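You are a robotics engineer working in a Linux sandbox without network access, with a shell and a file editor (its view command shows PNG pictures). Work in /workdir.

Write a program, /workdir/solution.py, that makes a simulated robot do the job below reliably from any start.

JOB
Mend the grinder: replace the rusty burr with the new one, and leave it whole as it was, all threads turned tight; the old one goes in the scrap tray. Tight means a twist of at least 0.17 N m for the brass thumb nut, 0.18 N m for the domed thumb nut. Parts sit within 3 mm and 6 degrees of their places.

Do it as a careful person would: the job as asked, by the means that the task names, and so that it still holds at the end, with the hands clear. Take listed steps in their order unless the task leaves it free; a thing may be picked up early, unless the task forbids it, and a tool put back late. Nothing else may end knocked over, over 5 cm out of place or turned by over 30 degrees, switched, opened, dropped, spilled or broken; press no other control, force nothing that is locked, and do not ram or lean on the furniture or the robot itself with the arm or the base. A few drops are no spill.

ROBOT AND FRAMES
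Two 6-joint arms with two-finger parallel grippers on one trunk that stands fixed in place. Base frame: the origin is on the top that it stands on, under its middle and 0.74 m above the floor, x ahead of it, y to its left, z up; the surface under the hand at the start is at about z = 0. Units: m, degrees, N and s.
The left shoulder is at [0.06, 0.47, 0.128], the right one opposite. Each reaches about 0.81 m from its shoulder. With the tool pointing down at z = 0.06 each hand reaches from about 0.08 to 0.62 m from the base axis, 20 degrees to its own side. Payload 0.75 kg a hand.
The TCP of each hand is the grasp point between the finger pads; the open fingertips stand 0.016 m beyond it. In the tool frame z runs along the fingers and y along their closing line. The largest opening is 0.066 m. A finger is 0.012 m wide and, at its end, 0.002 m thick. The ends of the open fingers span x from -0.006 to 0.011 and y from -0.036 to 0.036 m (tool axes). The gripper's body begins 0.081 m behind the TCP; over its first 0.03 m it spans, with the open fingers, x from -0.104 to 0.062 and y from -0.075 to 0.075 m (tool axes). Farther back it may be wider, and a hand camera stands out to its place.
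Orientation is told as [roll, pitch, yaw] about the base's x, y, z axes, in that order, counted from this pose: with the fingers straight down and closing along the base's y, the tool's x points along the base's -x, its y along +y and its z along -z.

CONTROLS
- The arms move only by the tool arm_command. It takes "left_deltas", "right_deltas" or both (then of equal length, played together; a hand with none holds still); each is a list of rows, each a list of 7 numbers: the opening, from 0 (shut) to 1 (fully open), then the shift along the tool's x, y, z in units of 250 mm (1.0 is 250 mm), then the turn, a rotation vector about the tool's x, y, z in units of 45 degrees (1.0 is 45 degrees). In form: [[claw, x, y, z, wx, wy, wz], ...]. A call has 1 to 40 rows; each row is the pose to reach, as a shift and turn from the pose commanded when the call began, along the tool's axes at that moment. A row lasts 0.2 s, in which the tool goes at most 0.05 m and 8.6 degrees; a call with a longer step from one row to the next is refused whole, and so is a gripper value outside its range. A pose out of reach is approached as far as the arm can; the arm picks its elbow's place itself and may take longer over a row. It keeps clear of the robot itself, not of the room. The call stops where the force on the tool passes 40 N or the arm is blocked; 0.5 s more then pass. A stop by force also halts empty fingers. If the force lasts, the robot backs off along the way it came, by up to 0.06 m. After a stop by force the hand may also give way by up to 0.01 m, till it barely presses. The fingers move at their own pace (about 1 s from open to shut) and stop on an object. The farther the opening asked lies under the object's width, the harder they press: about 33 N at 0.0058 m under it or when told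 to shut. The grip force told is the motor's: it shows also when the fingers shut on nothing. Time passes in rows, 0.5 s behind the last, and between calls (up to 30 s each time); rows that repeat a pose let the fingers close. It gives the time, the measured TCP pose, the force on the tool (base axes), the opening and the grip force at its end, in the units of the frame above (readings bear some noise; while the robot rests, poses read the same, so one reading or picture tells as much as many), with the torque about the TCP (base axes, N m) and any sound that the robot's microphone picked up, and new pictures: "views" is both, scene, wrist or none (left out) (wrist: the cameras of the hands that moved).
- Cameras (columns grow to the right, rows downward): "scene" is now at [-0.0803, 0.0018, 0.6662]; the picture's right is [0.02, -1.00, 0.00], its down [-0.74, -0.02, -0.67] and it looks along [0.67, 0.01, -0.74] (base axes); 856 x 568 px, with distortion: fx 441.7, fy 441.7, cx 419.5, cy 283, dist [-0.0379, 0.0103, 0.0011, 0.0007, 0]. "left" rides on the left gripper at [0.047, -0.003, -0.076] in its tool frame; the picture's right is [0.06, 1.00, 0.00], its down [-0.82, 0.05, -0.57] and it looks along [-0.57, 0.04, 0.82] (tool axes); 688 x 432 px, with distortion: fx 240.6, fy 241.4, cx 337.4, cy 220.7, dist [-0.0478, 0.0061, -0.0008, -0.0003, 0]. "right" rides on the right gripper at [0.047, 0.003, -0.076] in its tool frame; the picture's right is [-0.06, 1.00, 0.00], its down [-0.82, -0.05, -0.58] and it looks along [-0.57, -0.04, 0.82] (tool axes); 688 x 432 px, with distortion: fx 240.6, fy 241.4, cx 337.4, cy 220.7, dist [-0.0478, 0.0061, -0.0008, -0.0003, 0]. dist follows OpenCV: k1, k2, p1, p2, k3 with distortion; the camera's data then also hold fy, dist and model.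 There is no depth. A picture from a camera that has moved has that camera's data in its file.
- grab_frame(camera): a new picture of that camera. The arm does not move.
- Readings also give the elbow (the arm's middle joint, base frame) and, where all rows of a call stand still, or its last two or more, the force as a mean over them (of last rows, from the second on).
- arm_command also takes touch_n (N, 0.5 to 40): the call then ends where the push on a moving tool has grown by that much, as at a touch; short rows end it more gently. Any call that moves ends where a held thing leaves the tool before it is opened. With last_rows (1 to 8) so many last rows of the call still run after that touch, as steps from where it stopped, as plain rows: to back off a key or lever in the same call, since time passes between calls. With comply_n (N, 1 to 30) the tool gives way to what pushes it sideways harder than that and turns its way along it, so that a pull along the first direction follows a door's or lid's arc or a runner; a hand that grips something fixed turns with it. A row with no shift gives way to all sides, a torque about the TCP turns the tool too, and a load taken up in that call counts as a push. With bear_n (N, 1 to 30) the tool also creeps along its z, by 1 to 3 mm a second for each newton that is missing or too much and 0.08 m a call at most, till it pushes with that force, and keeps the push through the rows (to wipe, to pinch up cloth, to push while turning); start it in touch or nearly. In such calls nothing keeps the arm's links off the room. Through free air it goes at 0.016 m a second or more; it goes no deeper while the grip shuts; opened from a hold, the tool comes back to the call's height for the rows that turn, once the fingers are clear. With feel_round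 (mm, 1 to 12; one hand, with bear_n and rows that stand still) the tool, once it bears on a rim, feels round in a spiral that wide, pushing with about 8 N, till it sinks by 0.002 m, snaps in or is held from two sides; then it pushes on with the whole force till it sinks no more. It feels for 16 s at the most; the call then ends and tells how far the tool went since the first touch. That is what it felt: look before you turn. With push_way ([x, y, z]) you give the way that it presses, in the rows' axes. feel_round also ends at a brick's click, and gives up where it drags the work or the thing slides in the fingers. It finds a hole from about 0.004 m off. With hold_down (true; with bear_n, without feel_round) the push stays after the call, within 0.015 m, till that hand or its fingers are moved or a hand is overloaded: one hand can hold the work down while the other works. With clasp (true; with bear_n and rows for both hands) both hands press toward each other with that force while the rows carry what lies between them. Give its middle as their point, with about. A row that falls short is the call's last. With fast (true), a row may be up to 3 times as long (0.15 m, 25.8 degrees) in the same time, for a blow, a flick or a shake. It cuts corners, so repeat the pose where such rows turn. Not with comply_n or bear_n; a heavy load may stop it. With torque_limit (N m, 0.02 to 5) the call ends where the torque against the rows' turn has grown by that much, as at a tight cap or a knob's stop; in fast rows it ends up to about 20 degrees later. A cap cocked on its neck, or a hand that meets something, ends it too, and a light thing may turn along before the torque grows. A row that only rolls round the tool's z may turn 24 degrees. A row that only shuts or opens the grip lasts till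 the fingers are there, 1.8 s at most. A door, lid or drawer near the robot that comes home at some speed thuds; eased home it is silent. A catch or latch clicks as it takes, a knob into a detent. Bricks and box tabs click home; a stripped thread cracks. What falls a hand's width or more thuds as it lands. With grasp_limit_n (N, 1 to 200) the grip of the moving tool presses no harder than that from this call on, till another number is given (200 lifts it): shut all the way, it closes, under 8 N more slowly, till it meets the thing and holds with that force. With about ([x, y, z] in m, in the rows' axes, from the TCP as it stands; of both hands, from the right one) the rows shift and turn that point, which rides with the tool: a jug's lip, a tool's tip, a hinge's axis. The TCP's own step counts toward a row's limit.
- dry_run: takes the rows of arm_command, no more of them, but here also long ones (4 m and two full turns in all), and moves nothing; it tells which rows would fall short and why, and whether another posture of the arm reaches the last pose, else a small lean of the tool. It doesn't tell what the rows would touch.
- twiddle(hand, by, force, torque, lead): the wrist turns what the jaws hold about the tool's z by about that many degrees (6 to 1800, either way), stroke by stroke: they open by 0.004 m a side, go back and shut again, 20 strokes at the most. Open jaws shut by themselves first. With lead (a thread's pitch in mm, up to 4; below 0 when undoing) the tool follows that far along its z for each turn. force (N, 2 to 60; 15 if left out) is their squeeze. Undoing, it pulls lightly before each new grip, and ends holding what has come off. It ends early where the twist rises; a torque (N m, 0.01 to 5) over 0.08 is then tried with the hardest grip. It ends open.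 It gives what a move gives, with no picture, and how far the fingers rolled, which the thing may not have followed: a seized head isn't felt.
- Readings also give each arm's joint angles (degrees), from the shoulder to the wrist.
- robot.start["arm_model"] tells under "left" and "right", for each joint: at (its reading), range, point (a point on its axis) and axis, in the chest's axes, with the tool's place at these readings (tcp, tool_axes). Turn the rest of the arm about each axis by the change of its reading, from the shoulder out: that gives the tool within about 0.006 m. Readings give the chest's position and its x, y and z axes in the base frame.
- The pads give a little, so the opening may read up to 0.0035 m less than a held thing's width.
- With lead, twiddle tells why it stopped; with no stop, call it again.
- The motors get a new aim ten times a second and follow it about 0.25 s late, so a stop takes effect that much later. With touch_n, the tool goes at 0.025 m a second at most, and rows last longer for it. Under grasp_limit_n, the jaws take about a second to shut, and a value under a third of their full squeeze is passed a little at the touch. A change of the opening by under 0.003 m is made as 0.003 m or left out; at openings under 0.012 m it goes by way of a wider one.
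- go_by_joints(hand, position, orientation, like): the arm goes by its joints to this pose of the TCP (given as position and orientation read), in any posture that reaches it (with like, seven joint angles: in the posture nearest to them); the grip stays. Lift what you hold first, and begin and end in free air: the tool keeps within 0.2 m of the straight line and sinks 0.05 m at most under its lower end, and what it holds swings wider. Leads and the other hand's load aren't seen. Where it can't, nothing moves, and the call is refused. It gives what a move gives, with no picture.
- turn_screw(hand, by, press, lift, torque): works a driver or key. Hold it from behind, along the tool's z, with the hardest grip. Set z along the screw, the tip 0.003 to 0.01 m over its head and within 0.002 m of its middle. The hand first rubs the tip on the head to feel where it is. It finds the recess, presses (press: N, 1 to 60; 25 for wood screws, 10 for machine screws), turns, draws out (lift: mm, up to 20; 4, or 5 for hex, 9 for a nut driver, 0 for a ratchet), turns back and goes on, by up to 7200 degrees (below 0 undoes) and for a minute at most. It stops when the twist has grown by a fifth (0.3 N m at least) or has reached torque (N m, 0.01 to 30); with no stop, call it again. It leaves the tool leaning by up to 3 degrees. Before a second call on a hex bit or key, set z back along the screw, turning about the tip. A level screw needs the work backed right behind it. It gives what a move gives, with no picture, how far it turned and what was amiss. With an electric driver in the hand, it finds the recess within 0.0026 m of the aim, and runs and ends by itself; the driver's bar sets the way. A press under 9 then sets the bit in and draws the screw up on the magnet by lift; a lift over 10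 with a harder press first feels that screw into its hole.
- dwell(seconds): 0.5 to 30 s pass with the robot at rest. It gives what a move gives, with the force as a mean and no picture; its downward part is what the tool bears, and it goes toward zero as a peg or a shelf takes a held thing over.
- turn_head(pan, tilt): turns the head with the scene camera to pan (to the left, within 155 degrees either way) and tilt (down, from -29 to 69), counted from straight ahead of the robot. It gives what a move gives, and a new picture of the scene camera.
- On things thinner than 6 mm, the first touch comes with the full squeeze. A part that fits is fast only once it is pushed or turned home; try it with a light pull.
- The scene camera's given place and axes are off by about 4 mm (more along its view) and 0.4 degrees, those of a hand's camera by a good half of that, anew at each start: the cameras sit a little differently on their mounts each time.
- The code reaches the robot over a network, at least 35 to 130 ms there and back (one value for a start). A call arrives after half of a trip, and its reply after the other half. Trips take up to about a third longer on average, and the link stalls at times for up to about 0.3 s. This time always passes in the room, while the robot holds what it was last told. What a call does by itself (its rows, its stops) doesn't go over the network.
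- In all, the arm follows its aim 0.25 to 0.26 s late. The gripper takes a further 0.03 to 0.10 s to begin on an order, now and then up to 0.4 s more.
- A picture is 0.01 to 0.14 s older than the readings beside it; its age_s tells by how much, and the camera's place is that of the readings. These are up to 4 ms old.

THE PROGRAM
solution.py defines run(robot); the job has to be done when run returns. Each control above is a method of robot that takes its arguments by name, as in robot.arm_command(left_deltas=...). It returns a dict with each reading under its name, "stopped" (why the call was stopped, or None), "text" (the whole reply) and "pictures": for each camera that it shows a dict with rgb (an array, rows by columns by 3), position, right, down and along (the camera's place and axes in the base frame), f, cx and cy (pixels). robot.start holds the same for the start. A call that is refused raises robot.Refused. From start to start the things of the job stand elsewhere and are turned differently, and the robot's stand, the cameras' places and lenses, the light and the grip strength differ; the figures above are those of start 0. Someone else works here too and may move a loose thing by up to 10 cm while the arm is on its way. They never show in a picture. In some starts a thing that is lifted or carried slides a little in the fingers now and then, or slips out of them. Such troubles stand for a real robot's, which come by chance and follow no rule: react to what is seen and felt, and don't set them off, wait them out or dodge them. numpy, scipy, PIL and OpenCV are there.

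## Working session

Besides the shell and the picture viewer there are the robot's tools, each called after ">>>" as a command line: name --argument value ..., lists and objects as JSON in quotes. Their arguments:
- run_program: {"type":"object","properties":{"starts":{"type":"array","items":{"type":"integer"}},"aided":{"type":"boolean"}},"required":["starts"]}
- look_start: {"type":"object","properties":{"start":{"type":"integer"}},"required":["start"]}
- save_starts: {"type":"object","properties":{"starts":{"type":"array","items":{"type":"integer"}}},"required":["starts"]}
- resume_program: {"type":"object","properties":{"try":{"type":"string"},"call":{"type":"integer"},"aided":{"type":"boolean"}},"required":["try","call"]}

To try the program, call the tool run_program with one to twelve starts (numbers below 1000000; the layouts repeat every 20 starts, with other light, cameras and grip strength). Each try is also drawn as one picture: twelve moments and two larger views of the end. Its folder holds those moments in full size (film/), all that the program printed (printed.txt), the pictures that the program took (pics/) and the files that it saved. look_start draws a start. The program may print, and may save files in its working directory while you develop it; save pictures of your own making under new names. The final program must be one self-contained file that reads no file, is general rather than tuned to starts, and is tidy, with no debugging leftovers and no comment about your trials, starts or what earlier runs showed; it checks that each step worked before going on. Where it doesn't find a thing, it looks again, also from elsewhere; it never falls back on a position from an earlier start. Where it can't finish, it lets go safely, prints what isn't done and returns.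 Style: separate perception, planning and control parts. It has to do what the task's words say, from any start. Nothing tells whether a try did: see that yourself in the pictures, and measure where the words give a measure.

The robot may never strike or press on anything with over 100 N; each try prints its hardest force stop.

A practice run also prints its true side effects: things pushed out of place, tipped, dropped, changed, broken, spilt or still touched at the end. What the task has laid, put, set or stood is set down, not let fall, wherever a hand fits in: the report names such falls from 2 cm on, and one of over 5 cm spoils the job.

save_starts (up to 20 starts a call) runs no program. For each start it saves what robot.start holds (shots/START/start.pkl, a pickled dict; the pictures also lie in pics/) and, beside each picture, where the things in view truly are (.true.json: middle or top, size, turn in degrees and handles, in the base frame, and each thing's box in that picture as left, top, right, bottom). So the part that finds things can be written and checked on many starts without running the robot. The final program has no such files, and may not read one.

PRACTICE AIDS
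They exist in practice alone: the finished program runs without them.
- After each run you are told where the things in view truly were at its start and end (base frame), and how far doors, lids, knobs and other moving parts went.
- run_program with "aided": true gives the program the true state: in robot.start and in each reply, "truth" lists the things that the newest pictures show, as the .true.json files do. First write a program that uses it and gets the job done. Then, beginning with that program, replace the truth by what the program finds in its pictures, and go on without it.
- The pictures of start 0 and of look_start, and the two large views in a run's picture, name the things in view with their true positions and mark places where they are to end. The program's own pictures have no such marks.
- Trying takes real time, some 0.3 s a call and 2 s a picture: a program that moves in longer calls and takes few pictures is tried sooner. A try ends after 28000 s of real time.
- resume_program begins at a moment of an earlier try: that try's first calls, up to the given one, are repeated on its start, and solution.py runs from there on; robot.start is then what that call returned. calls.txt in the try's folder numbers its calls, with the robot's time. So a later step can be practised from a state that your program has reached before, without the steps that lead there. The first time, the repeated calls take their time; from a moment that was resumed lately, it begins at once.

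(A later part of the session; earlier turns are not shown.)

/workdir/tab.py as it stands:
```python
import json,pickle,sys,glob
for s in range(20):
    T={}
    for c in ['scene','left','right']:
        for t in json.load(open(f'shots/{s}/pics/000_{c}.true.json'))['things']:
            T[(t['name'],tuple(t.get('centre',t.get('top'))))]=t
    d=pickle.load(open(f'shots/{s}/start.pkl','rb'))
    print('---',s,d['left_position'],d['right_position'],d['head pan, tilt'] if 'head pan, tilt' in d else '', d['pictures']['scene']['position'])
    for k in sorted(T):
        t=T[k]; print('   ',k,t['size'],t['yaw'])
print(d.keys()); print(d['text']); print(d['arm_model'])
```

View /workdir/pics/all.png

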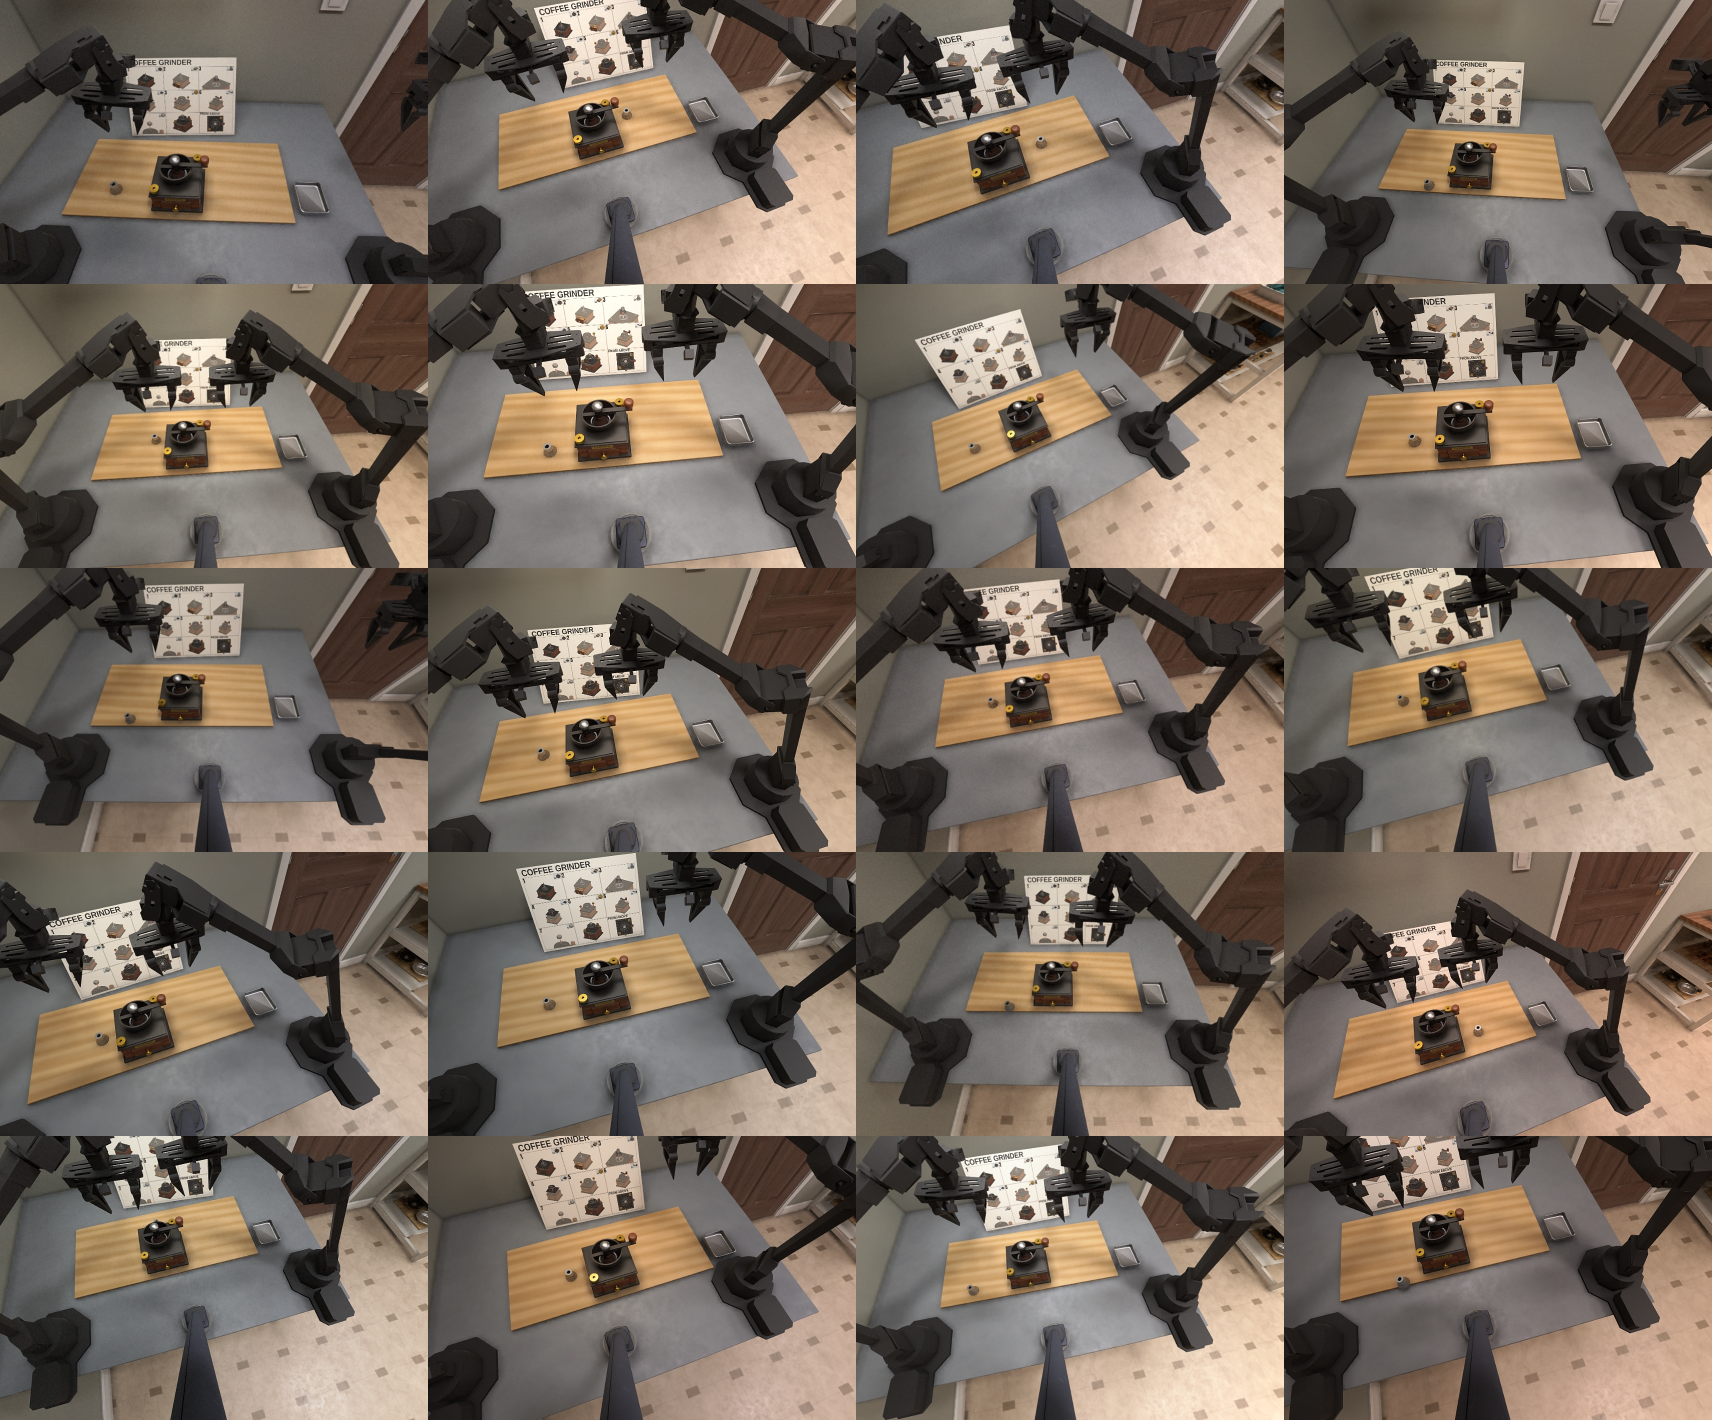

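View /workdir/pics/z.png

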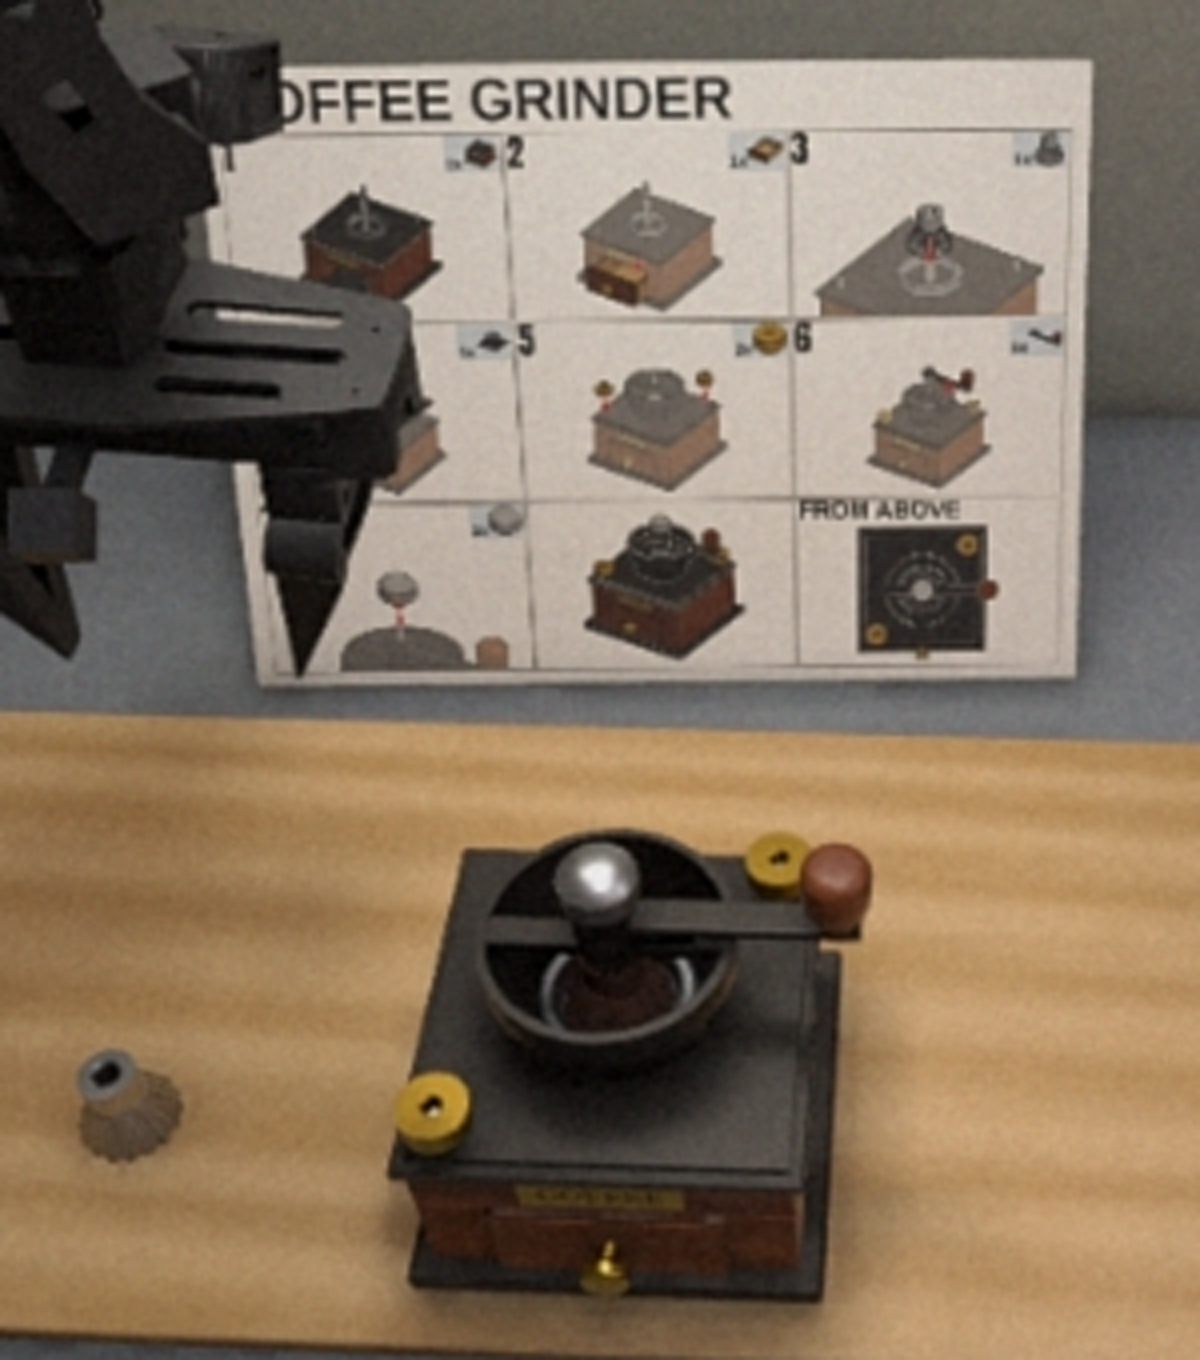

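```bash
cd /workdir; python3 tab.py | grep -E "^---|'burr'|coffee grinder|scrap tray|leaflet" | cut -c1-110 | paste -sd' ' | sed 's/---/\n/g' | sed -e 's/\[0.041, 0.041, 0.035\]//; s/\[0.16, 0.16, 0.16\]//; s/\[0.42, 0.193, 0.265\]//; s/\[0.09, 0.11, 0.022\]//; s/  */ /g'
python3 - <<'E'
import cv2,numpy as np,json,pickle
out=[]
for s in range(20):
    d=pickle.load(open(f'/workdir/shots/{s}/start.pkl','rb'))
    print(s,{c:(p['f'],p['cx'],p['cy'],p['rgb'].shape) for c,p in d['pictures'].items()})
im=cv2.imread('/workdir/shots/4/pics/000_left.png');im2=cv2.imread('/workdir/shots/4/pics/000_right.png')
cv2.imwrite('/workdir/pics/z.png',cv2.resize(np.vstack([im,im2]),None,fx=2,fy=2,interpolation=cv2.INTER_CUBIC))
print({k:v for k,v in d['pictures']['left'].items() if k!='rgb'})
E
```

```text
 0 [0.2814, 0.2143, 0.3094] [0.3005, -0.4702, 0.3244] [1.3, 47.8] [-0.0803 0.0018 0.6662] ('burr', (0.287, 0.322, 0.03)) -175.0 ('coffee grinder', (0.295, 0.11, 0.092)) -90.0 ('grinder leaflet', (0.648, 0.134, 0.133)) -87.0 ('scrap tray', (0.28, -0.315, 0.011)) -90.0 
 1 [0.2733, 0.0924, 0.3081] [0.2916, -0.1988, 0.3088] [-18.4, 61.8] [-0.0981 -0.0206 0.6484] ('burr', (0.348, -0.119, 0.03)) -44.0 ('coffee grinder', (0.295, 0.01, 0.092)) -90.0 ('grinder leaflet', (0.672, -0.104, 0.133)) -90.0 ('scrap tray', (0.28, -0.415, 0.011)) -90.0 
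 2 [0.273, 0.0934, 0.3087] [0.271, -0.0993, 0.3084] [-21.0, 56.3] [-0.0934 -0.0256 0.6549] ('burr', (0.329, -0.094, 0.03)) -141.0 ('coffee grinder', (0.295, 0.06, 0.092)) -90.0 ('grinder leaflet', (0.652, 0.102, 0.133)) -96.0 ('scrap tray', (0.28, -0.365, 0.011)) -90.0 
 3 [0.283, 0.2128, 0.309] [0.3001, -0.4697, 0.3244] [2.7, 50.0] [-0.0823 0.0037 0.6632] ('burr', (0.219, 0.27, 0.03)) 121.0 ('coffee grinder', (0.295, 0.11, 0.092)) -90.0 ('grinder leaflet', (0.662, 0.121, 0.133)) -90.0 ('scrap tray', (0.28, -0.315, 0.011)) -90.0 
 4 [0.2664, 0.1115, 0.3081] [0.2671, -0.1095, 0.308] [-3.5, 52.3] [-0.0846 -0.0047 0.6601] ('burr', (0.352, 0.191, 0.03)) -55.0 ('coffee grinder', (0.295, 0.06, 0.092)) -90.0 ('grinder leaflet', (0.644, 0.061, 0.133)) -92.0 ('scrap tray', (0.28, -0.365, 0.011)) -90.0 
 5 [0.259, 0.1288, 0.3084] [0.2608, -0.1241, 0.308] [-5.8, 56.8] [-0.0875 -0.0074 0.6514] ('burr', (0.261, 0.228, 0.03)) -107.0 ('coffee grinder', (0.295, 0.06, 0.092)) -90.0 ('scrap tray', (0.28, -0.365, 0.011)) -90.0 
 6 [0.3007, 0.4707, 0.3249] [0.3027, -0.2891, 0.3097] [-26.5, 59.8] [-0.0996 -0.0301 0.6508] ('burr', (0.3, 0.172, 0.03)) -88.0 ('coffee grinder', (0.295, -0.04, 0.092)) -90.0 ('scrap tray', (0.28, -0.465, 0.011)) -90.0 
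 7 [0.2599, 0.1272, 0.3092] [0.2587, -0.1265, 0.3086] [-4.8, 56.4] [-0.0889 -0.006 0.6549] ('burr', (0.297, 0.22, 0.03)) 137.0 ('coffee grinder', (0.295, 0.06, 0.092)) -90.0 ('scrap tray', (0.28, -0.365, 0.011)) -90.0 
 8 [0.2997, 0.188, 0.309] [0.3004, -0.4704, 0.3242] [0.0, 60.8] [-0.0936 -0. 0.6496] ('burr', (0.222, 0.313, 0.03)) -9.0 ('coffee grinder', (0.295, 0.11, 0.092)) -90.0 ('grinder leaflet', (0.667, 0.065, 0.133)) -88.0 ('scrap tray', (0.28, -0.315, 0.011)) -90.0 
 9 [0.2565, 0.1326, 0.3085] [0.2763, -0.0846, 0.3077] [-12.5, 50.2] [-0.0825 -0.0173 0.6609] ('burr', (0.317, 0.231, 0.03)) -106.0 ('coffee grinder', (0.295, 0.06, 0.092)) -90.0 ('scrap tray', (0.28, -0.365, 0.011)) -90.0 
 10 [0.2586, 0.1289, 0.3084] [0.2616, -0.1211, 0.3089] [-11.5, 61.1] [-0.0953 -0.0131 0.649 ] ('burr', (0.337, 0.204, 0.03)) 71.0 ('coffee grinder', (0.295, 0.06, 0.092)) -90.0 ('scrap tray', (0.28, -0.365, 0.011)) -90.0 
 11 [0.3086, 0.1728, 0.3088] [0.2748, -0.0883, 0.308] [-14.1, 63.7] [-0.0991 -0.0153 0.6463] ('burr', (0.32, 0.22, 0.03)) -80.0 ('coffee grinder', (0.295, 0.06, 0.092)) -90.0 ('grinder leaflet', (0.649, 0.027, 0.133)) -87.0 ('scrap tray', (0.28, -0.365, 0.011)) -90.0 
 12 [0.31, 0.1699, 0.3089] [0.2779, -0.0787, 0.308] [-20.3, 51.9] [-0.0888 -0.0264 0.6606] ('burr', (0.324, 0.201, 0.03)) 150.0 ('coffee grinder', (0.295, 0.06, 0.092)) -90.0 ('grinder leaflet', (0.642, 0.069, 0.133)) -87.0 ('scrap tray', (0.28, -0.365, 0.011)) -90.0 
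 13 [0.3967, 0.4714, 0.3044] [0.2828, -0.2115, 0.3089] [-14.8, 59.1] [-0.094 -0.0175 0.6515] ('burr', (0.303, 0.198, 0.03)) 136.0 ('coffee grinder', (0.295, 0.01, 0.092)) -90.0 ('scrap tray', (0.28, -0.415, 0.011)) -90.0 
 14 [0.3066, 0.1765, 0.3082] [0.2766, -0.0824, 0.3084] [-0.1, 59.7] [-9.240e-02 -1.000e-04 6.508e-01] ('burr', (0.212, 0.237, 0.03)) 142.0 ('coffee grinder', (0.295, 0.06, 0.092)) -90.0 ('scrap tray', (0.28, -0.365, 0.011)) -90.0 
 15 [0.2682, 0.1066, 0.3082] [0.2748, -0.0888, 0.3082] [-18.3, 48.8] [-0.085 -0.0249 0.6649] ('burr', (0.281, -0.087, 0.03)) -71.0 ('coffee grinder', (0.295, 0.06, 0.092)) -90.0 ('grinder leaflet', (0.646, 0.017, 0.133)) -88.0 ('scrap tray', (0.28, -0.365, 0.011)) -90.0 
 16 [0.2698, 0.1019, 0.3077] [0.2777, -0.0796, 0.3081] [-15.3, 67.6] [-0.1042 -0.0153 0.6421] ('burr', (0.43, 0.068, 0.03)) -137.0 ('coffee grinder', (0.295, 0.06, 0.092)) -90.0 ('grinder leaflet', (0.661, -0.009, 0.133)) -95.0 ('scrap tray', (0.28, -0.365, 0.011)) -90.0 
 17 [0.3005, 0.4704, 0.3242] [0.3072, -0.2841, 0.3096] [-18.2, 64.0] [-0.1006 -0.0195 0.646 ] ('burr', (0.273, 0.1, 0.03)) 38.0 ('coffee grinder', (0.245, -0.04, 0.092)) -90.0 ('grinder leaflet', (0.608, -0.054, 0.133)) -93.0 ('scrap tray', (0.23, -0.465, 0.011)) -90.0 
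 18 [0.3077, 0.1748, 0.3086] [0.2631, -0.1184, 0.3083] [-11.5, 62.8] [-0.0974 -0.0128 0.6472] ('burr', (0.241, 0.29, 0.03)) 62.0 ('coffee grinder', (0.295, 0.06, 0.092)) -90.0 ('grinder leaflet', (0.665, 0.043, 0.133)) -87.0 ('scrap tray', (0.28, -0.365, 0.011)) -90.0 
 19 [0.2552, 0.136, 0.3085] [0.2592, -0.1261, 0.3085] [-14.9, 67.9] [-0.1045 -0.0148 0.6419] ('burr', (0.204, 0.209, 0.03)) -109.0 ('coffee grinder', (0.295, 0.06, 0.092)) -90.0 ('grinder leaflet', (0.644, 0.115, 0.133)) -89.0 ('scrap tray', (0.28, -0.365, 0.011)) -90.0
0 {'scene': (441.7, 419.5, 283.0, (568, 856, 3)), 'right': (240.6, 337.4, 220.7, (432, 688, 3)), 'left': (240.6, 337.4, 220.7, (432, 688, 3))}
1 {'scene': (394.8, 419.5, 283.0, (568, 856, 3)), 'right': (240.6, 337.4, 220.7, (432, 688, 3)), 'left': (240.6, 337.4, 220.7, (432, 688, 3))}
2 {'scene': (428.3, 419.5, 283.0, (568, 856, 3)), 'right': (240.6, 337.4, 220.7, (432, 688, 3)), 'left': (240.6, 337.4, 220.7, (432, 688, 3))}
3 {'scene': (364.1, 419.5, 283.0, (568, 856, 3)), 'right': (240.6, 337.4, 220.7, (432, 688, 3)), 'left': (240.6, 337.4, 220.7, (432, 688, 3))}
4 {'scene': (366.7, 419.5, 283.0, (568, 856, 3)), 'right': (240.6, 337.4, 220.7, (432, 688, 3)), 'left': (240.6, 337.4, 220.7, (432, 688, 3))}
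5 {'scene': (471.9, 419.5, 283.0, (568, 856, 3)), 'right': (240.6, 337.4, 220.7, (432, 688, 3)), 'left': (240.6, 337.4, 220.7, (432, 688, 3))}
6 {'scene': (352.1, 419.5, 283.0, (568, 856, 3)), 'right': (240.6, 337.4, 220.7, (432, 688, 3)), 'left': (240.6, 337.4, 220.7, (432, 688, 3))}
7 {'scene': (456.6, 419.5, 283.0, (568, 856, 3)), 'right': (240.6, 337.4, 220.7, (432, 688, 3)), 'left': (240.6, 337.4, 220.7, (432, 688, 3))}
8 {'scene': (359.7, 419.5, 283.0, (568, 856, 3)), 'right': (240.6, 337.4, 220.7, (432, 688, 3)), 'left': (240.6, 337.4, 220.7, (432, 688, 3))}
9 {'scene': (416.3, 419.5, 283.0, (568, 856, 3)), 'right': (240.6, 337.4, 220.7, (432, 688, 3)), 'left': (240.6, 337.4, 220.7, (432, 688, 3))}
10 {'scene': (371.2, 419.5, 283.0, (568, 856, 3)), 'right': (240.6, 337.4, 220.7, (432, 688, 3)), 'left': (240.6, 337.4, 220.7, (432, 688, 3))}
11 {'scene': (390.9, 419.5, 283.0, (568, 856, 3)), 'right': (240.6, 337.4, 220.7, (432, 688, 3)), 'left': (240.6, 337.4, 220.7, (432, 688, 3))}
12 {'scene': (424.3, 419.5, 283.0, (568, 856, 3)), 'right': (240.6, 337.4, 220.7, (432, 688, 3)), 'left': (240.6, 337.4, 220.7, (432, 688, 3))}
13 {'scene': (420.7, 419.5, 283.0, (568, 856, 3)), 'right': (240.6, 337.4, 220.7, (432, 688, 3)), 'left': (240.6, 337.4, 220.7, (432, 688, 3))}
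14 {'scene': (349.8, 419.5, 283.0, (568, 856, 3)), 'right': (240.6, 337.4, 220.7, (432, 688, 3)), 'left': (240.6, 337.4, 220.7, (432, 688, 3))}
15 {'scene': (371.8, 419.5, 283.0, (568, 856, 3)), 'right': (240.6, 337.4, 220.7, (432, 688, 3)), 'left': (240.6, 337.4, 220.7, (432, 688, 3))}
16 {'scene': (362.7, 419.5, 283.0, (568, 856, 3)), 'right': (240.6, 337.4, 220.7, (432, 688, 3)), 'left': (240.6, 337.4, 220.7, (432, 688, 3))}
17 {'scene': (395.5, 419.5, 283.0, (568, 856, 3)), 'right': (240.6, 337.4, 220.7, (432, 688, 3)), 'left': (240.6, 337.4, 220.7, (432, 688, 3))}
18 {'scene': (347.2, 419.5, 283.0, (568, 856, 3)), 'right': (240.6, 337.4, 220.7, (432, 688, 3)), 'left': (240.6, 337.4, 220.7, (432, 688, 3))}
19 {'scene': (415.6, 419.5, 283.0, (568, 856, 3)), 'right': (240.6, 337.4, 220.7, (432, 688, 3)), 'left': (240.6, 337.4, 220.7, (432, 688, 3))}
{'position': array([0.2085, 0.1309, 0.3857]), 'right': array([-0.0579,  0.9982,  0.0155]), 'down': array([0.8206, 0.0387, 0.5702]), 'along': array([ 0.5686,  0.0458, -0.8214]), 'f': 240.6, 'cx': 337.4, 'cy': 220.7, 'fy': 241.4, 'dist': array([-0.0478,  0.0061, -0.0008, -0.0003,  0.    ]), 'model': 'radial', 'age_s': 0.053}
```

View /workdir/pics/z.png

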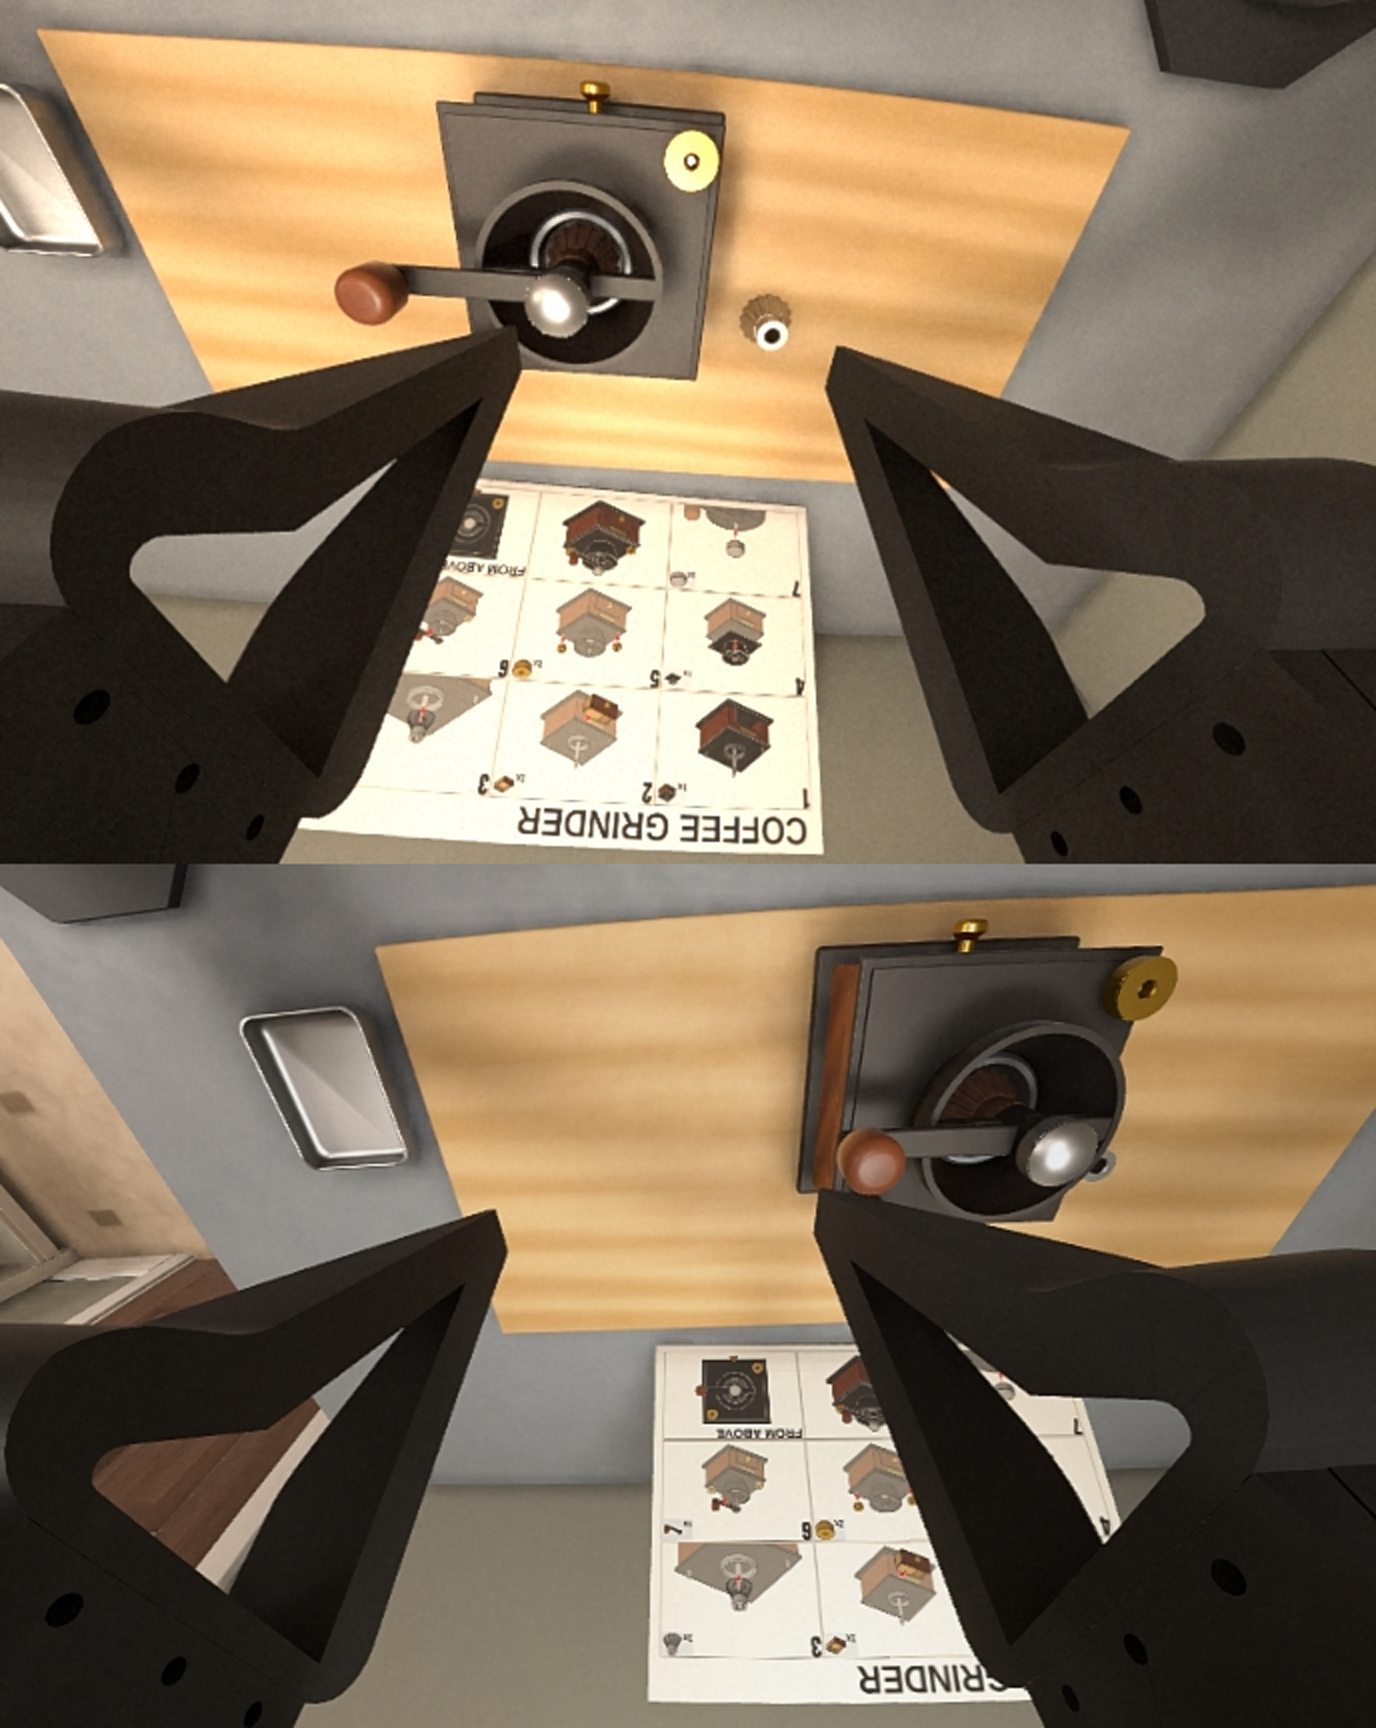

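```bash
mkdir -p /workdir/dev; cd /workdir/dev; cat > base.py <<'E'
import numpy as np, cv2, pickle, time
from scipy.spatial.transform import Rotation as Rot
R0=np.diag([-1.,1,-1])
def rpy(r,p,y): return Rot.from_euler('xyz',[r,p,y],degrees=True).as_matrix()@R0
class X:
    def __init__(s,robot):
        s.r=robot; s.last=robot.start; s.log=[]; s.open={h:min(1,robot.start[h+'_grip_width']/0.066) for h in('left','right')}; s.n=0
    def rec(s,tag,d):
        if 'left_position' in d: s.last=d
        s.log.append((tag,d)); return d
    def pose(s,h): return np.array(s.last[h+'_position']),rpy(*s.last[h+'_orientation'])
    def show(s,h,tag=''):
        d=s.last
        print(tag,h,'t',d['t'],d[h+'_position'],d[h+'_orientation'],'F',d[h+'_wrist_force'],'T',d[h+'_ft_torque'],'w',d[h+'_grip_width'],d[h+'_grip_force'],d['stopped'])
    def rel(s,h,dp,dr=(0,0,0),op=None,step=0.03,astep=8,hold=0,tag='',**k):
        p,R=s.pose(h); dp=R.T@np.array(dp,float); dr=R.T@np.array(dr,float)
        if op is not None: s.open[h]=op
        n=int(max(1,np.ceil(np.linalg.norm(dp)/step),np.ceil(np.linalg.norm(dr)/astep)))
        rows=[[s.open[h],*(dp*i/n/.25),*(dr*i/n/45)] for i in range(1,n+1)]; rows+=[rows[-1]]*hold
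        d=s.rec(tag,s.r.arm_command(**{h+'_deltas':[[float(v) for v in r] for r in rows]},**k)); s.show(h,tag); return d
    def go(s,h,p,R,it=1,**k):
        for i in range(it):
            p0,Ra=s.pose(h)
            d=s.rel(h,np.array(p)-p0,Rot.from_matrix(R@Ra.T).as_rotvec(degrees=True),**k)
        return d
    def pic(s,c,tag=''):
        d=s.r.grab_frame(camera=c); d=dict(d); d['state']={k:v for k,v in s.last.items() if k not in('pictures','truth')}; s.log.append((tag,d)); return d
    def save(s): pickle.dump(s.log,open('log.pkl','wb'))
E
cat > e1.py <<'E'
def run(robot):
    x=X(robot)
    try:
        g=np.array([0.295,0.06,0])
        x.go('right',[0.3,-0.4,0.31],rpy(0,0,0))
        d=x.pic('scene'); print(d.keys()); print(d['text'])
        h='left'
        for z in (0.30,0.25,0.22):
            x.go(h,g+[0,0,z],rpy(0,0,0),it=2); x.pic(h,'z')
        for yaw in (45,90,45,0,-45,-90,-135,-180,-90,0):
            x.go(h,g+[0,0,0.225],rpy(0,0,yaw),it=2); x.pic(h,'yaw')
        print(x.last['text'])
        x.go(h,[0.352,0.191,0.22],rpy(0,0,0))
        for z in (0.15,0.1,0.075):
            x.go(h,[0.352,0.191,z],rpy(0,0,-90),it=2); x.pic(h,'burr')
        x.go(h,[0.352,0.191,0.25],rpy(0,0,-90))
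        x.go(h,[0.30,0.25,0.25],rpy(0,0,0))
        for op in (0.7,0.4,0.2,0):
            x.rel(h,[0,0,0],op=op); x.pic(h,'op')
        x.rel(h,[0,0,0],op=1)
        x.go(h,[0.48,0.1,0.22],rpy(0,-30,0)); x.pic(h,'leaflet')
        x.go(h,[0.5,0.1,0.14],rpy(0,-20,0)); x.pic(h,'leaflet')
        x.go(h,[0.45,0.1,0.3],rpy(0,0,0))
    finally: x.save()
E
cat base.py e1.py > ../solution.py
```

```text
(no output)
```

>>> run_program --starts '[4]' --aided true

```text
start 4: the program ran to its end; ended at 62 s after 67 calls; force stops 0; side effects: none; picture: runs/002_start4/film.png
truly, at the start (base frame, m): grounds drawer middle [0.271, 0.06, 0.045], turned -90.0 degrees; burr middle [0.352, 0.191, 0.03], turned -55.0 degrees; iron hopper middle [0.295, 0.06, 0.124], turned -90.0 degrees; crank middle [0.295, 0.017, 0.169], turned -90.0 degrees; brass thumb nut middle [0.238, 0.117, 0.109], turned -90.0 degrees; brass thumb nut middle [0.352, 0.003, 0.109], turned -90.0 degrees; domed thumb nut middle [0.295, 0.06, 0.173], turned -90.0 degrees; rusty burr middle [0.295, 0.06, 0.115], turned -90.0 degrees; scrap top [0.28, -0.365, 0.004], turned -90.0 degrees; coffee grinder middle [0.295, 0.06, 0.092], turned -90.0 degrees; grinder parts board middle [0.355, 0.06, 0.006], turned -90.0 degrees; scrap tray middle [0.28, -0.365, 0.011], turned -90.0 degrees; grinder leaflet middle [0.644, 0.061, 0.133], turned -92.0 degrees
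truly, at the end (base frame, m): grounds drawer middle [0.271, 0.06, 0.045], turned -90.0 degrees; burr middle [0.352, 0.191, 0.03], turned -55.0 degrees; iron hopper middle [0.295, 0.06, 0.124], turned -90.0 degrees; crank middle [0.295, 0.017, 0.169], turned -90.0 degrees; brass thumb nut middle [0.238, 0.117, 0.109], turned -90.0 degrees; brass thumb nut middle [0.352, 0.003, 0.109], turned -90.0 degrees; domed thumb nut middle [0.295, 0.06, 0.173], turned -90.0 degrees; rusty burr middle [0.295, 0.06, 0.115], turned -90.0 degrees; scrap top [0.28, -0.365, 0.004], turned -90.0 degrees; grinder leaflet middle [0.644, 0.061, 0.133], turned -92.0 degrees; coffee grinder middle [0.295, 0.06, 0.092], turned -90.0 degrees; grinder parts board middle [0.355, 0.06, 0.006], turned -90.0 degrees; scrap tray middle [0.28, -0.365, 0.011], turned -90.0 degrees
60.1, 24.0, 0.0, 57.5, 0.1, 98.7, 60.1]
left_elbow: [0.1479, 0.3169, 0.3781]
right_position: [0.3009, -0.4026, 0.3092]
right_orientation: [0.7, 0.4, -0.1]
right_wrist_force: [3.5, 1.1, 2.5]
right_ft_torque: [-0.07, -0.04, 0.0]
right_grip_width: 0.066
right_grip_force: 0.1
right_joint angles: [15.0, -18.6, 0.0, 93.6, 0.9, 105.2, 15.3]
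right_elbow: [0.022, -0.48, 0.4311]
left joints allow a turn about the tool's z of: [230.0, -110.0]
chest position: [-0.0001, -0.0, 0.1279]
chest axes: [[1.0, 0.0, 0.0], [0.0, 1.0, 0.0], [0.0, 0.0, 1.0]]
head pan, tilt: [-3.5, 52.3]
 left t 39.0 [0.3523, 0.1906, 0.2219] [-0.2, 0.3, 0.4] F [5.3, -4.1, 1.9] T [0.11, 0.1, 0.0] w 0.066 0.1 None
 left t 42.1 [0.3524, 0.1923, 0.1599] [0.9, -0.9, -89.6] F [-0.3, -0.5, 2.6] T [0.11, 0.13, 0.01] w 0.066 0.1 None
 left t 42.9 [0.3513, 0.1914, 0.1496] [0.1, -0.1, -90.2] F [0.5, -1.1, 2.5] T [0.05, 0.12, 0.03] w 0.066 0.0 None
 left t 43.9 [0.3516, 0.1914, 0.1007] [0.1, -0.1, -90.3] F [0.8, -0.9, 1.6] T [0.05, 0.09, -0.01] w 0.066 0.0 None
 left t 44.9 [0.3514, 0.1915, 0.0968] [-0.3, 0.3, -90.0] F [-0.6, 1.2, 0.4] T [-0.04, -0.01, 0.0] w 0.066 0.1 None
 left t 45.8 [0.3528, 0.1906, 0.0779] [0.0, 0.0, -90.0] F [0.7, -1.1, 2.1] T [0.07, 0.08, 0.0] w 0.066 0.0 None
 left t 46.5 [0.3524, 0.191, 0.0745] [0.0, 0.0, -90.0] F [0.6, -1.4, 1.9] T [0.12, 0.07, 0.01] w 0.066 0.0 None
 left t 48.4 [0.3514, 0.1895, 0.237] [-1.1, 1.0, -90.1] F [-0.2, -0.2, -2.1] T [-0.09, -0.1, -0.02] w 0.066 0.0 None
 left t 51.3 [0.3007, 0.2497, 0.2559] [-0.7, -0.5, -0.2] F [3.5, -3.4, 1.9] T [0.02, 0.06, 0.04] w 0.066 0.0 None
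 left t 52.4 [0.3004, 0.25, 0.2551] [-0.7, -0.4, 0.0] F [3.1, -2.2, 2.0] T [0.12, 0.05, 0.0] w 0.0459 0.1 None
 left t 53.4 [0.3003, 0.2499, 0.2551] [-0.7, -0.4, 0.0] F [3.0, -3.0, 2.3] T [0.1, 0.04, 0.01] w 0.026 0.0 None
 left t 54.5 [0.3002, 0.2505, 0.2553] [-0.8, -0.4, 0.1] F [3.9, -3.1, 1.4] T [0.1, 0.04, 0.0] w 0.013 0.1 None
 left t 55.5 [0.3006, 0.2507, 0.2554] [-0.6, -0.5, 0.1] F [0.9, -2.3, 0.4] T [-0.11, -0.07, -0.02] w 0.0 26.0 None
 left t 57.1 [0.3005, 0.2506, 0.2554] [-0.7, -0.4, 0.1] F [4.2, -2.8, 2.0] T [0.06, 0.02, 0.0] w 0.066 0.1 None
 left t 59.3 [0.4788, 0.1034, 0.2204] [0.3, -29.8, 0.0] F [-4.1, 3.8, -2.3] T [0.07, 0.12, 0.03] w 0.066 0.0 None
 left t 60.5 [0.5003, 0.0991, 0.1426] [0.0, -20.5, 0.0] F [-5.9, 5.7, -1.3] T [0.13, 0.09, 0.03] w 0.066 0.0 None
 left t 62.1 [0.4752, 0.0983, 0.223] [-0.2, -10.2, -0.1] F [-2.8, 2.1, -0.8] T [-0.04, -0.13, -0.01] w 0.066 0.0 None
```

```bash
cd /workdir/runs/002_start4; ls . pics film | head -80; head -c 5000 printed.txt; head -5 calls.txt | cut -c1-400
python3 - <<'E'
import pickle,cv2,numpy as np
L=pickle.load(open('log.pkl','rb'))
P=[(t,d) for t,d in L if 'state' in d]
print([(t,list(d['pictures'])) for t,d in P])
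ims=[list(d['pictures'].values())[0]['rgb'][...,::-1] for t,d in P[1:]]
sel=[ims[i] for i in (1,2,3,4,7,8,9,10,14,15,20,21)]
cv2.imwrite('/workdir/pics/z.png',np.vstack([np.hstack(sel[i*3:i*3+3]) for i in range(4)]))
E
```

```text
.:
calls.txt
film
film.png
log.pkl
pics
printed.txt
solution.py

film:
00_0s.png
01_3s.png
02_8s.png
03_13s.png
04_19s.png
05_24s.png
06_37s.png
07_42s.png
08_48s.png
09_53s.png
10_59s.png
11_62s.png

pics:
000_left.json
000_left.png
000_right.json
000_right.png
000_scene.json
000_scene.png
002_scene.json
002_scene.png
005_left.json
005_left.png
008_left.json
008_left.png
012_left.json
012_left.png
015_left.json
015_left.png
019_left.json
019_left.png
022_left.json
022_left.png
026_left.json
026_left.png
029_left.json
029_left.png
033_left.json
033_left.png
036_left.json
036_left.png
040_left.json
040_left.png
043_left.json
043_left.png
047_left.json
047_left.png
052_left.json
052_left.png
055_left.json
055_left.png
058_left.json
058_left.png
063_left.json
063_left.png
066_left.json
066_left.png
068_left.json
068_left.png
070_left.json
070_left.png
074_left.json
074_left.png
076_left.json
076_left.png
 right t 2.6 [0.301, -0.4026, 0.3093] [0.7, 0.3, -0.2] F [3.0, 0.8, 2.1] T [0.0, -0.03, 0.01] w 0.066 0.1 None
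dict_keys(['stopped', 'text', 'taken', 'truth', 'pictures', 'state'])
taken
 left t 3.7 [0.2952, 0.0612, 0.3002] [0.2, 0.0, -0.1] F [-3.7, 7.3, -5.3] T [-0.06, -0.06, -0.03] w 0.066 0.0 None
 left t 4.4 [0.2965, 0.0589, 0.3009] [-0.1, -0.1, 0.2] F [-3.7, 5.7, -3.7] T [-0.13, -0.13, 0.04] w 0.066 0.1 None
 left t 5.5 [0.2969, 0.0558, 0.2412] [0.9, 0.5, 0.2] F [5.8, -8.5, 3.9] T [0.11, 0.06, -0.03] w 0.066 0.1 None
 left t 6.3 [0.294, 0.0604, 0.2508] [0.0, 0.0, -0.1] F [5.3, -8.6, 4.1] T [0.12, 0.02, 0.01] w 0.066 0.1 None
 left t 7.3 [0.2949, 0.0596, 0.2195] [0.1, 0.2, -0.2] F [5.6, -8.7, 2.7] T [0.14, 0.02, 0.0] w 0.066 0.0 None
 left t 8.1 [0.2945, 0.0602, 0.2201] [-0.2, -0.2, -0.2] F [3.8, -7.7, 2.8] T [0.11, 0.12, 0.03] w 0.066 0.1 None
 left t 9.9 [0.2937, 0.0625, 0.2235] [0.0, -0.1, 45.1] F [0.0, 1.0, -2.8] T [-0.08, -0.1, 0.03] w 0.066 0.1 None
 left t 10.7 [0.2943, 0.0614, 0.2311] [-0.7, 0.1, 45.2] F [-2.4, 5.1, -3.8] T [-0.13, -0.11, -0.02] w 0.066 0.1 None
 left t 12.6 [0.2942, 0.06, 0.2299] [0.0, 0.4, 89.4] F [-1.7, 3.2, -1.6] T [0.05, 0.02, 0.03] w 0.066 0.0 None
 left t 13.3 [0.2951, 0.0589, 0.228] [-0.1, 0.4, 90.3] F [0.3, -1.1, 3.7] T [0.11, 0.11, 0.0] w 0.066 0.0 None
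 left t 15.2 [0.2949, 0.0598, 0.2232] [0.1, 0.0, 45.3] F [1.3, -2.2, 2.8] T [0.1, 0.09, 0.0] w 0.066 0.0 None
 left t 16.0 [0.2949, 0.06, 0.223] [0.1, 0.0, 45.3] F [-0.2, 2.8, -0.7] T [-0.16, -0.02, -0.02] w 0.066 0.0 None
 left t 17.8 [0.2951, 0.0614, 0.2234] [0.5, 0.0, 0.0] F [-2.7, 4.1, -0.9] T [0.01, 0.05, 0.02] w 0.066 0.1 None
 left t 18.6 [0.2945, 0.0609, 0.2233] [0.4, 0.2, -0.4] F [-2.5, 5.7, -2.9] T [-0.04, -0.03, 0.0] w 0.066 0.1 None
 left t 20.4 [0.295, 0.0592, 0.2251] [-0.1, -0.1, -44.7] F [-3.3, 4.6, -3.5] T [0.1, 0.06, 0.01] w 0.066 0.1 None
 left t 21.2 [0.2957, 0.0596, 0.2254] [0.1, -0.2, -45.0] F [-0.7, 2.0, -2.7] T [-0.11, -0.01, -0.01] w 0.066 0.0 None
 left t 23.1 [0.296, 0.06, 0.2262] [0.1, -0.1, -89.9] F [0.6, -1.4, 1.5] T [0.13, 0.07, 0.0] w 0.066 0.1 None
 left t 23.9 [0.2953, 0.0596, 0.2242] [-0.2, -0.2, -90.2] F [2.8, -4.3, 3.0] T [0.12, 0.09, -0.02] w 0.066 0.0 None
 left t 26.0 [0.2956, 0.0603, 0.2238] [-0.1, 0.1, -134.8] F [0.0, 0.9, -0.7] T [-0.07, -0.09, 0.02] w 0.066 0.1 None
 left t 26.9 [0.2951, 0.0607, 0.2239] [-0.3, 0.1, -134.9] F [1.7, -1.2, 1.2] T [0.11, 0.04, 0.04] w 0.066 0.0 None
 left t 29.0 [0.2948, 0.0586, 0.2239] [0.2, -0.1, 180.0] F [0.4, 1.1, -1.1] T [-0.09, -0.13, 0.03] w 0.066 0.1 None
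 left t 29.8 [0.2944, 0.0602, 0.224] [-0.2, -0.1, 179.7] F [0.1, 1.3, -2.5] T [-0.14, -0.05, 0.0] w 0.066 0.1 None
 left t 32.8 [0.2952, 0.0599, 0.2268] [0.3, 0.1, -90.5] F [0.8, -1.9, -0.3] T [0.07, 0.1, -0.02] w 0.066 0.1 None
 left t 33.6 [0.294, 0.0594, 0.226] [0.0, -0.1, -90.0] F [3.5, -5.7, 2.8] T [0.16, 0.05, 0.0] w 0.066 0.0 None
 left t 36.6 [0.2954, 0.0596, 0.2225] [0.0, 0.1, 0.0] F [2.1, -4.5, -0.1] T [0.12, 0.08, 0.0] w 0.066 0.1 None
 left t 37.4 [0.2952, 0.0598, 0.2225] [0.1, 0.1, 0.0] F [-1.3, 0.8, -1.4] T [-0.16, -0.01, -0.05] w 0.066 0.0 None
t: 37.4
left_position: [0.2952, 0.0598, 0.2225]
left_orientation: [0.1, 0.1, 0.0]
left_wrist_force: [-1.3, 0.8, -1.4]
left_ft_torque: [-0.16, -0.01, -0.05]
left_grip_width: 0.066
left_grip_force: 0.0
left_joint angles: [60.1, 24.0, 0.0, 57.5, 0.1, 98.7, 60.1]
left_elbow: [0.1479, 0.3169, 0.3781]
right_position: [0.3009, -0.4026, 0.3092]
right_orientation: [0.7, 0.4, -0.1]
right_wrist_force: [3.5, 1.1, 2.5]
right_ft_torque: [-0.07, -0.04, 0.0]
right_grip_width: 0.066
right_grip_force: 0.1
right_joint angles: [15.0, -18.6, 0.0, 93.6, 0.9, 105.2, 15.3]
right_elbow: [0.022, -0.48, 0.4311]
left joints allow a turn about the tool's z of: [230.0, -110.0]
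chest position: [-0.0001, -0.0, 0.1279]
chest axes: [[1.0, 0.0, 0.0], [0.0, 1.0, 0.0], [0.0, 0.0, 1.0]]
head pan, tilt: [-3.5, 52.3]
 left t 39.0 [0.3523, 0.1906, 0.2219] [-0.2, 0.3, 0.4] F [5.3, -4.1, 1.9] T [0.11, 0.1, 0.0] w 0.066 0.1 None
 left t 42.1 [0.3524, 0.1923, 0.1599] [0.9, -0.9, -89.6] F [-0.3, -0.5, 2.6] T [0.11, 0.13, 0.01] w 0.066 0.1 None
 left t 42.9 [0.3513, 0.1914, 0.1496] [0.1, -0.1, -90.2] F [0.5, -1.1, 2.5] T [0.05, 0.12, 0.03] w 0.066 0.0 None
 left t 43.9 [0.3516, 0.1914, 0.1007] [0.1, -0.1, -90.3] F [0.8, -0.9, 1.6] T [0.05, 0.09, -0.01] w 0.066 0.0 None
 left t 44.9 [0.3514, 0.1915, 0.0968] [-0.3, 0.3, -90.0] F [-0.6, 1.2, 0.4] T [-0.04, -0.01, 0.0] w 0.066 0.1 None
 left t 45.8 [0.3528, 0.1906, 0.0779] [0.0, 0.0, -90.0] F [0.7, -1.1, 2.1] T [0.07, 0.08, 0.0] w 0.066 0.0 None
 left t 46.5 [0.3524, 0.191, 0.0745] [0.0, 0.0, -90.0] F [0.6, -1.4, 1.9] T [0.12, 0.07, 0.01] w 0.066 0.0 None
 left t 48.4 [0.3514, 0.1895, 0.237] [-1.1, 1.0, -90.1] F [-0.2, -0.2, -2.1] T [-0.09, -0.1, -0.02] w 0.066 0.0 None
 left t 51.3 [0.3007, 0.2497, 0.2559] [-0.7, -0.5, -0.2] F [3.5, -3.4, 1.9] T [0.02, 0.06, 0.04] w 0.066 0.0 None
 left t 52.4 [0.3004, 0.25, 0.2551] [-0.7, -0.4, 0.0]1 2.6 s arm_command
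2 2.7 s grab_frame
3 3.7 s arm_command
4 4.4 s arm_command
5 4.5 s grab_frame
[('', ['scene']), ('z', ['left']), ('z', ['left']), ('z', ['left']), ('yaw', ['left']), ('yaw', ['left']), ('yaw', ['left']), ('yaw', ['left']), ('yaw', ['left']), ('yaw', ['left']), ('yaw', ['left']), ('yaw', ['left']), ('yaw', ['left']), ('yaw', ['left']), ('burr', ['left']), ('burr', ['left']), ('burr', ['left']), ('op', ['left']), ('op', ['left']), ('op', ['left']), ('op', ['left']), ('leaflet', ['left']), ('leaflet', ['left'])]
```

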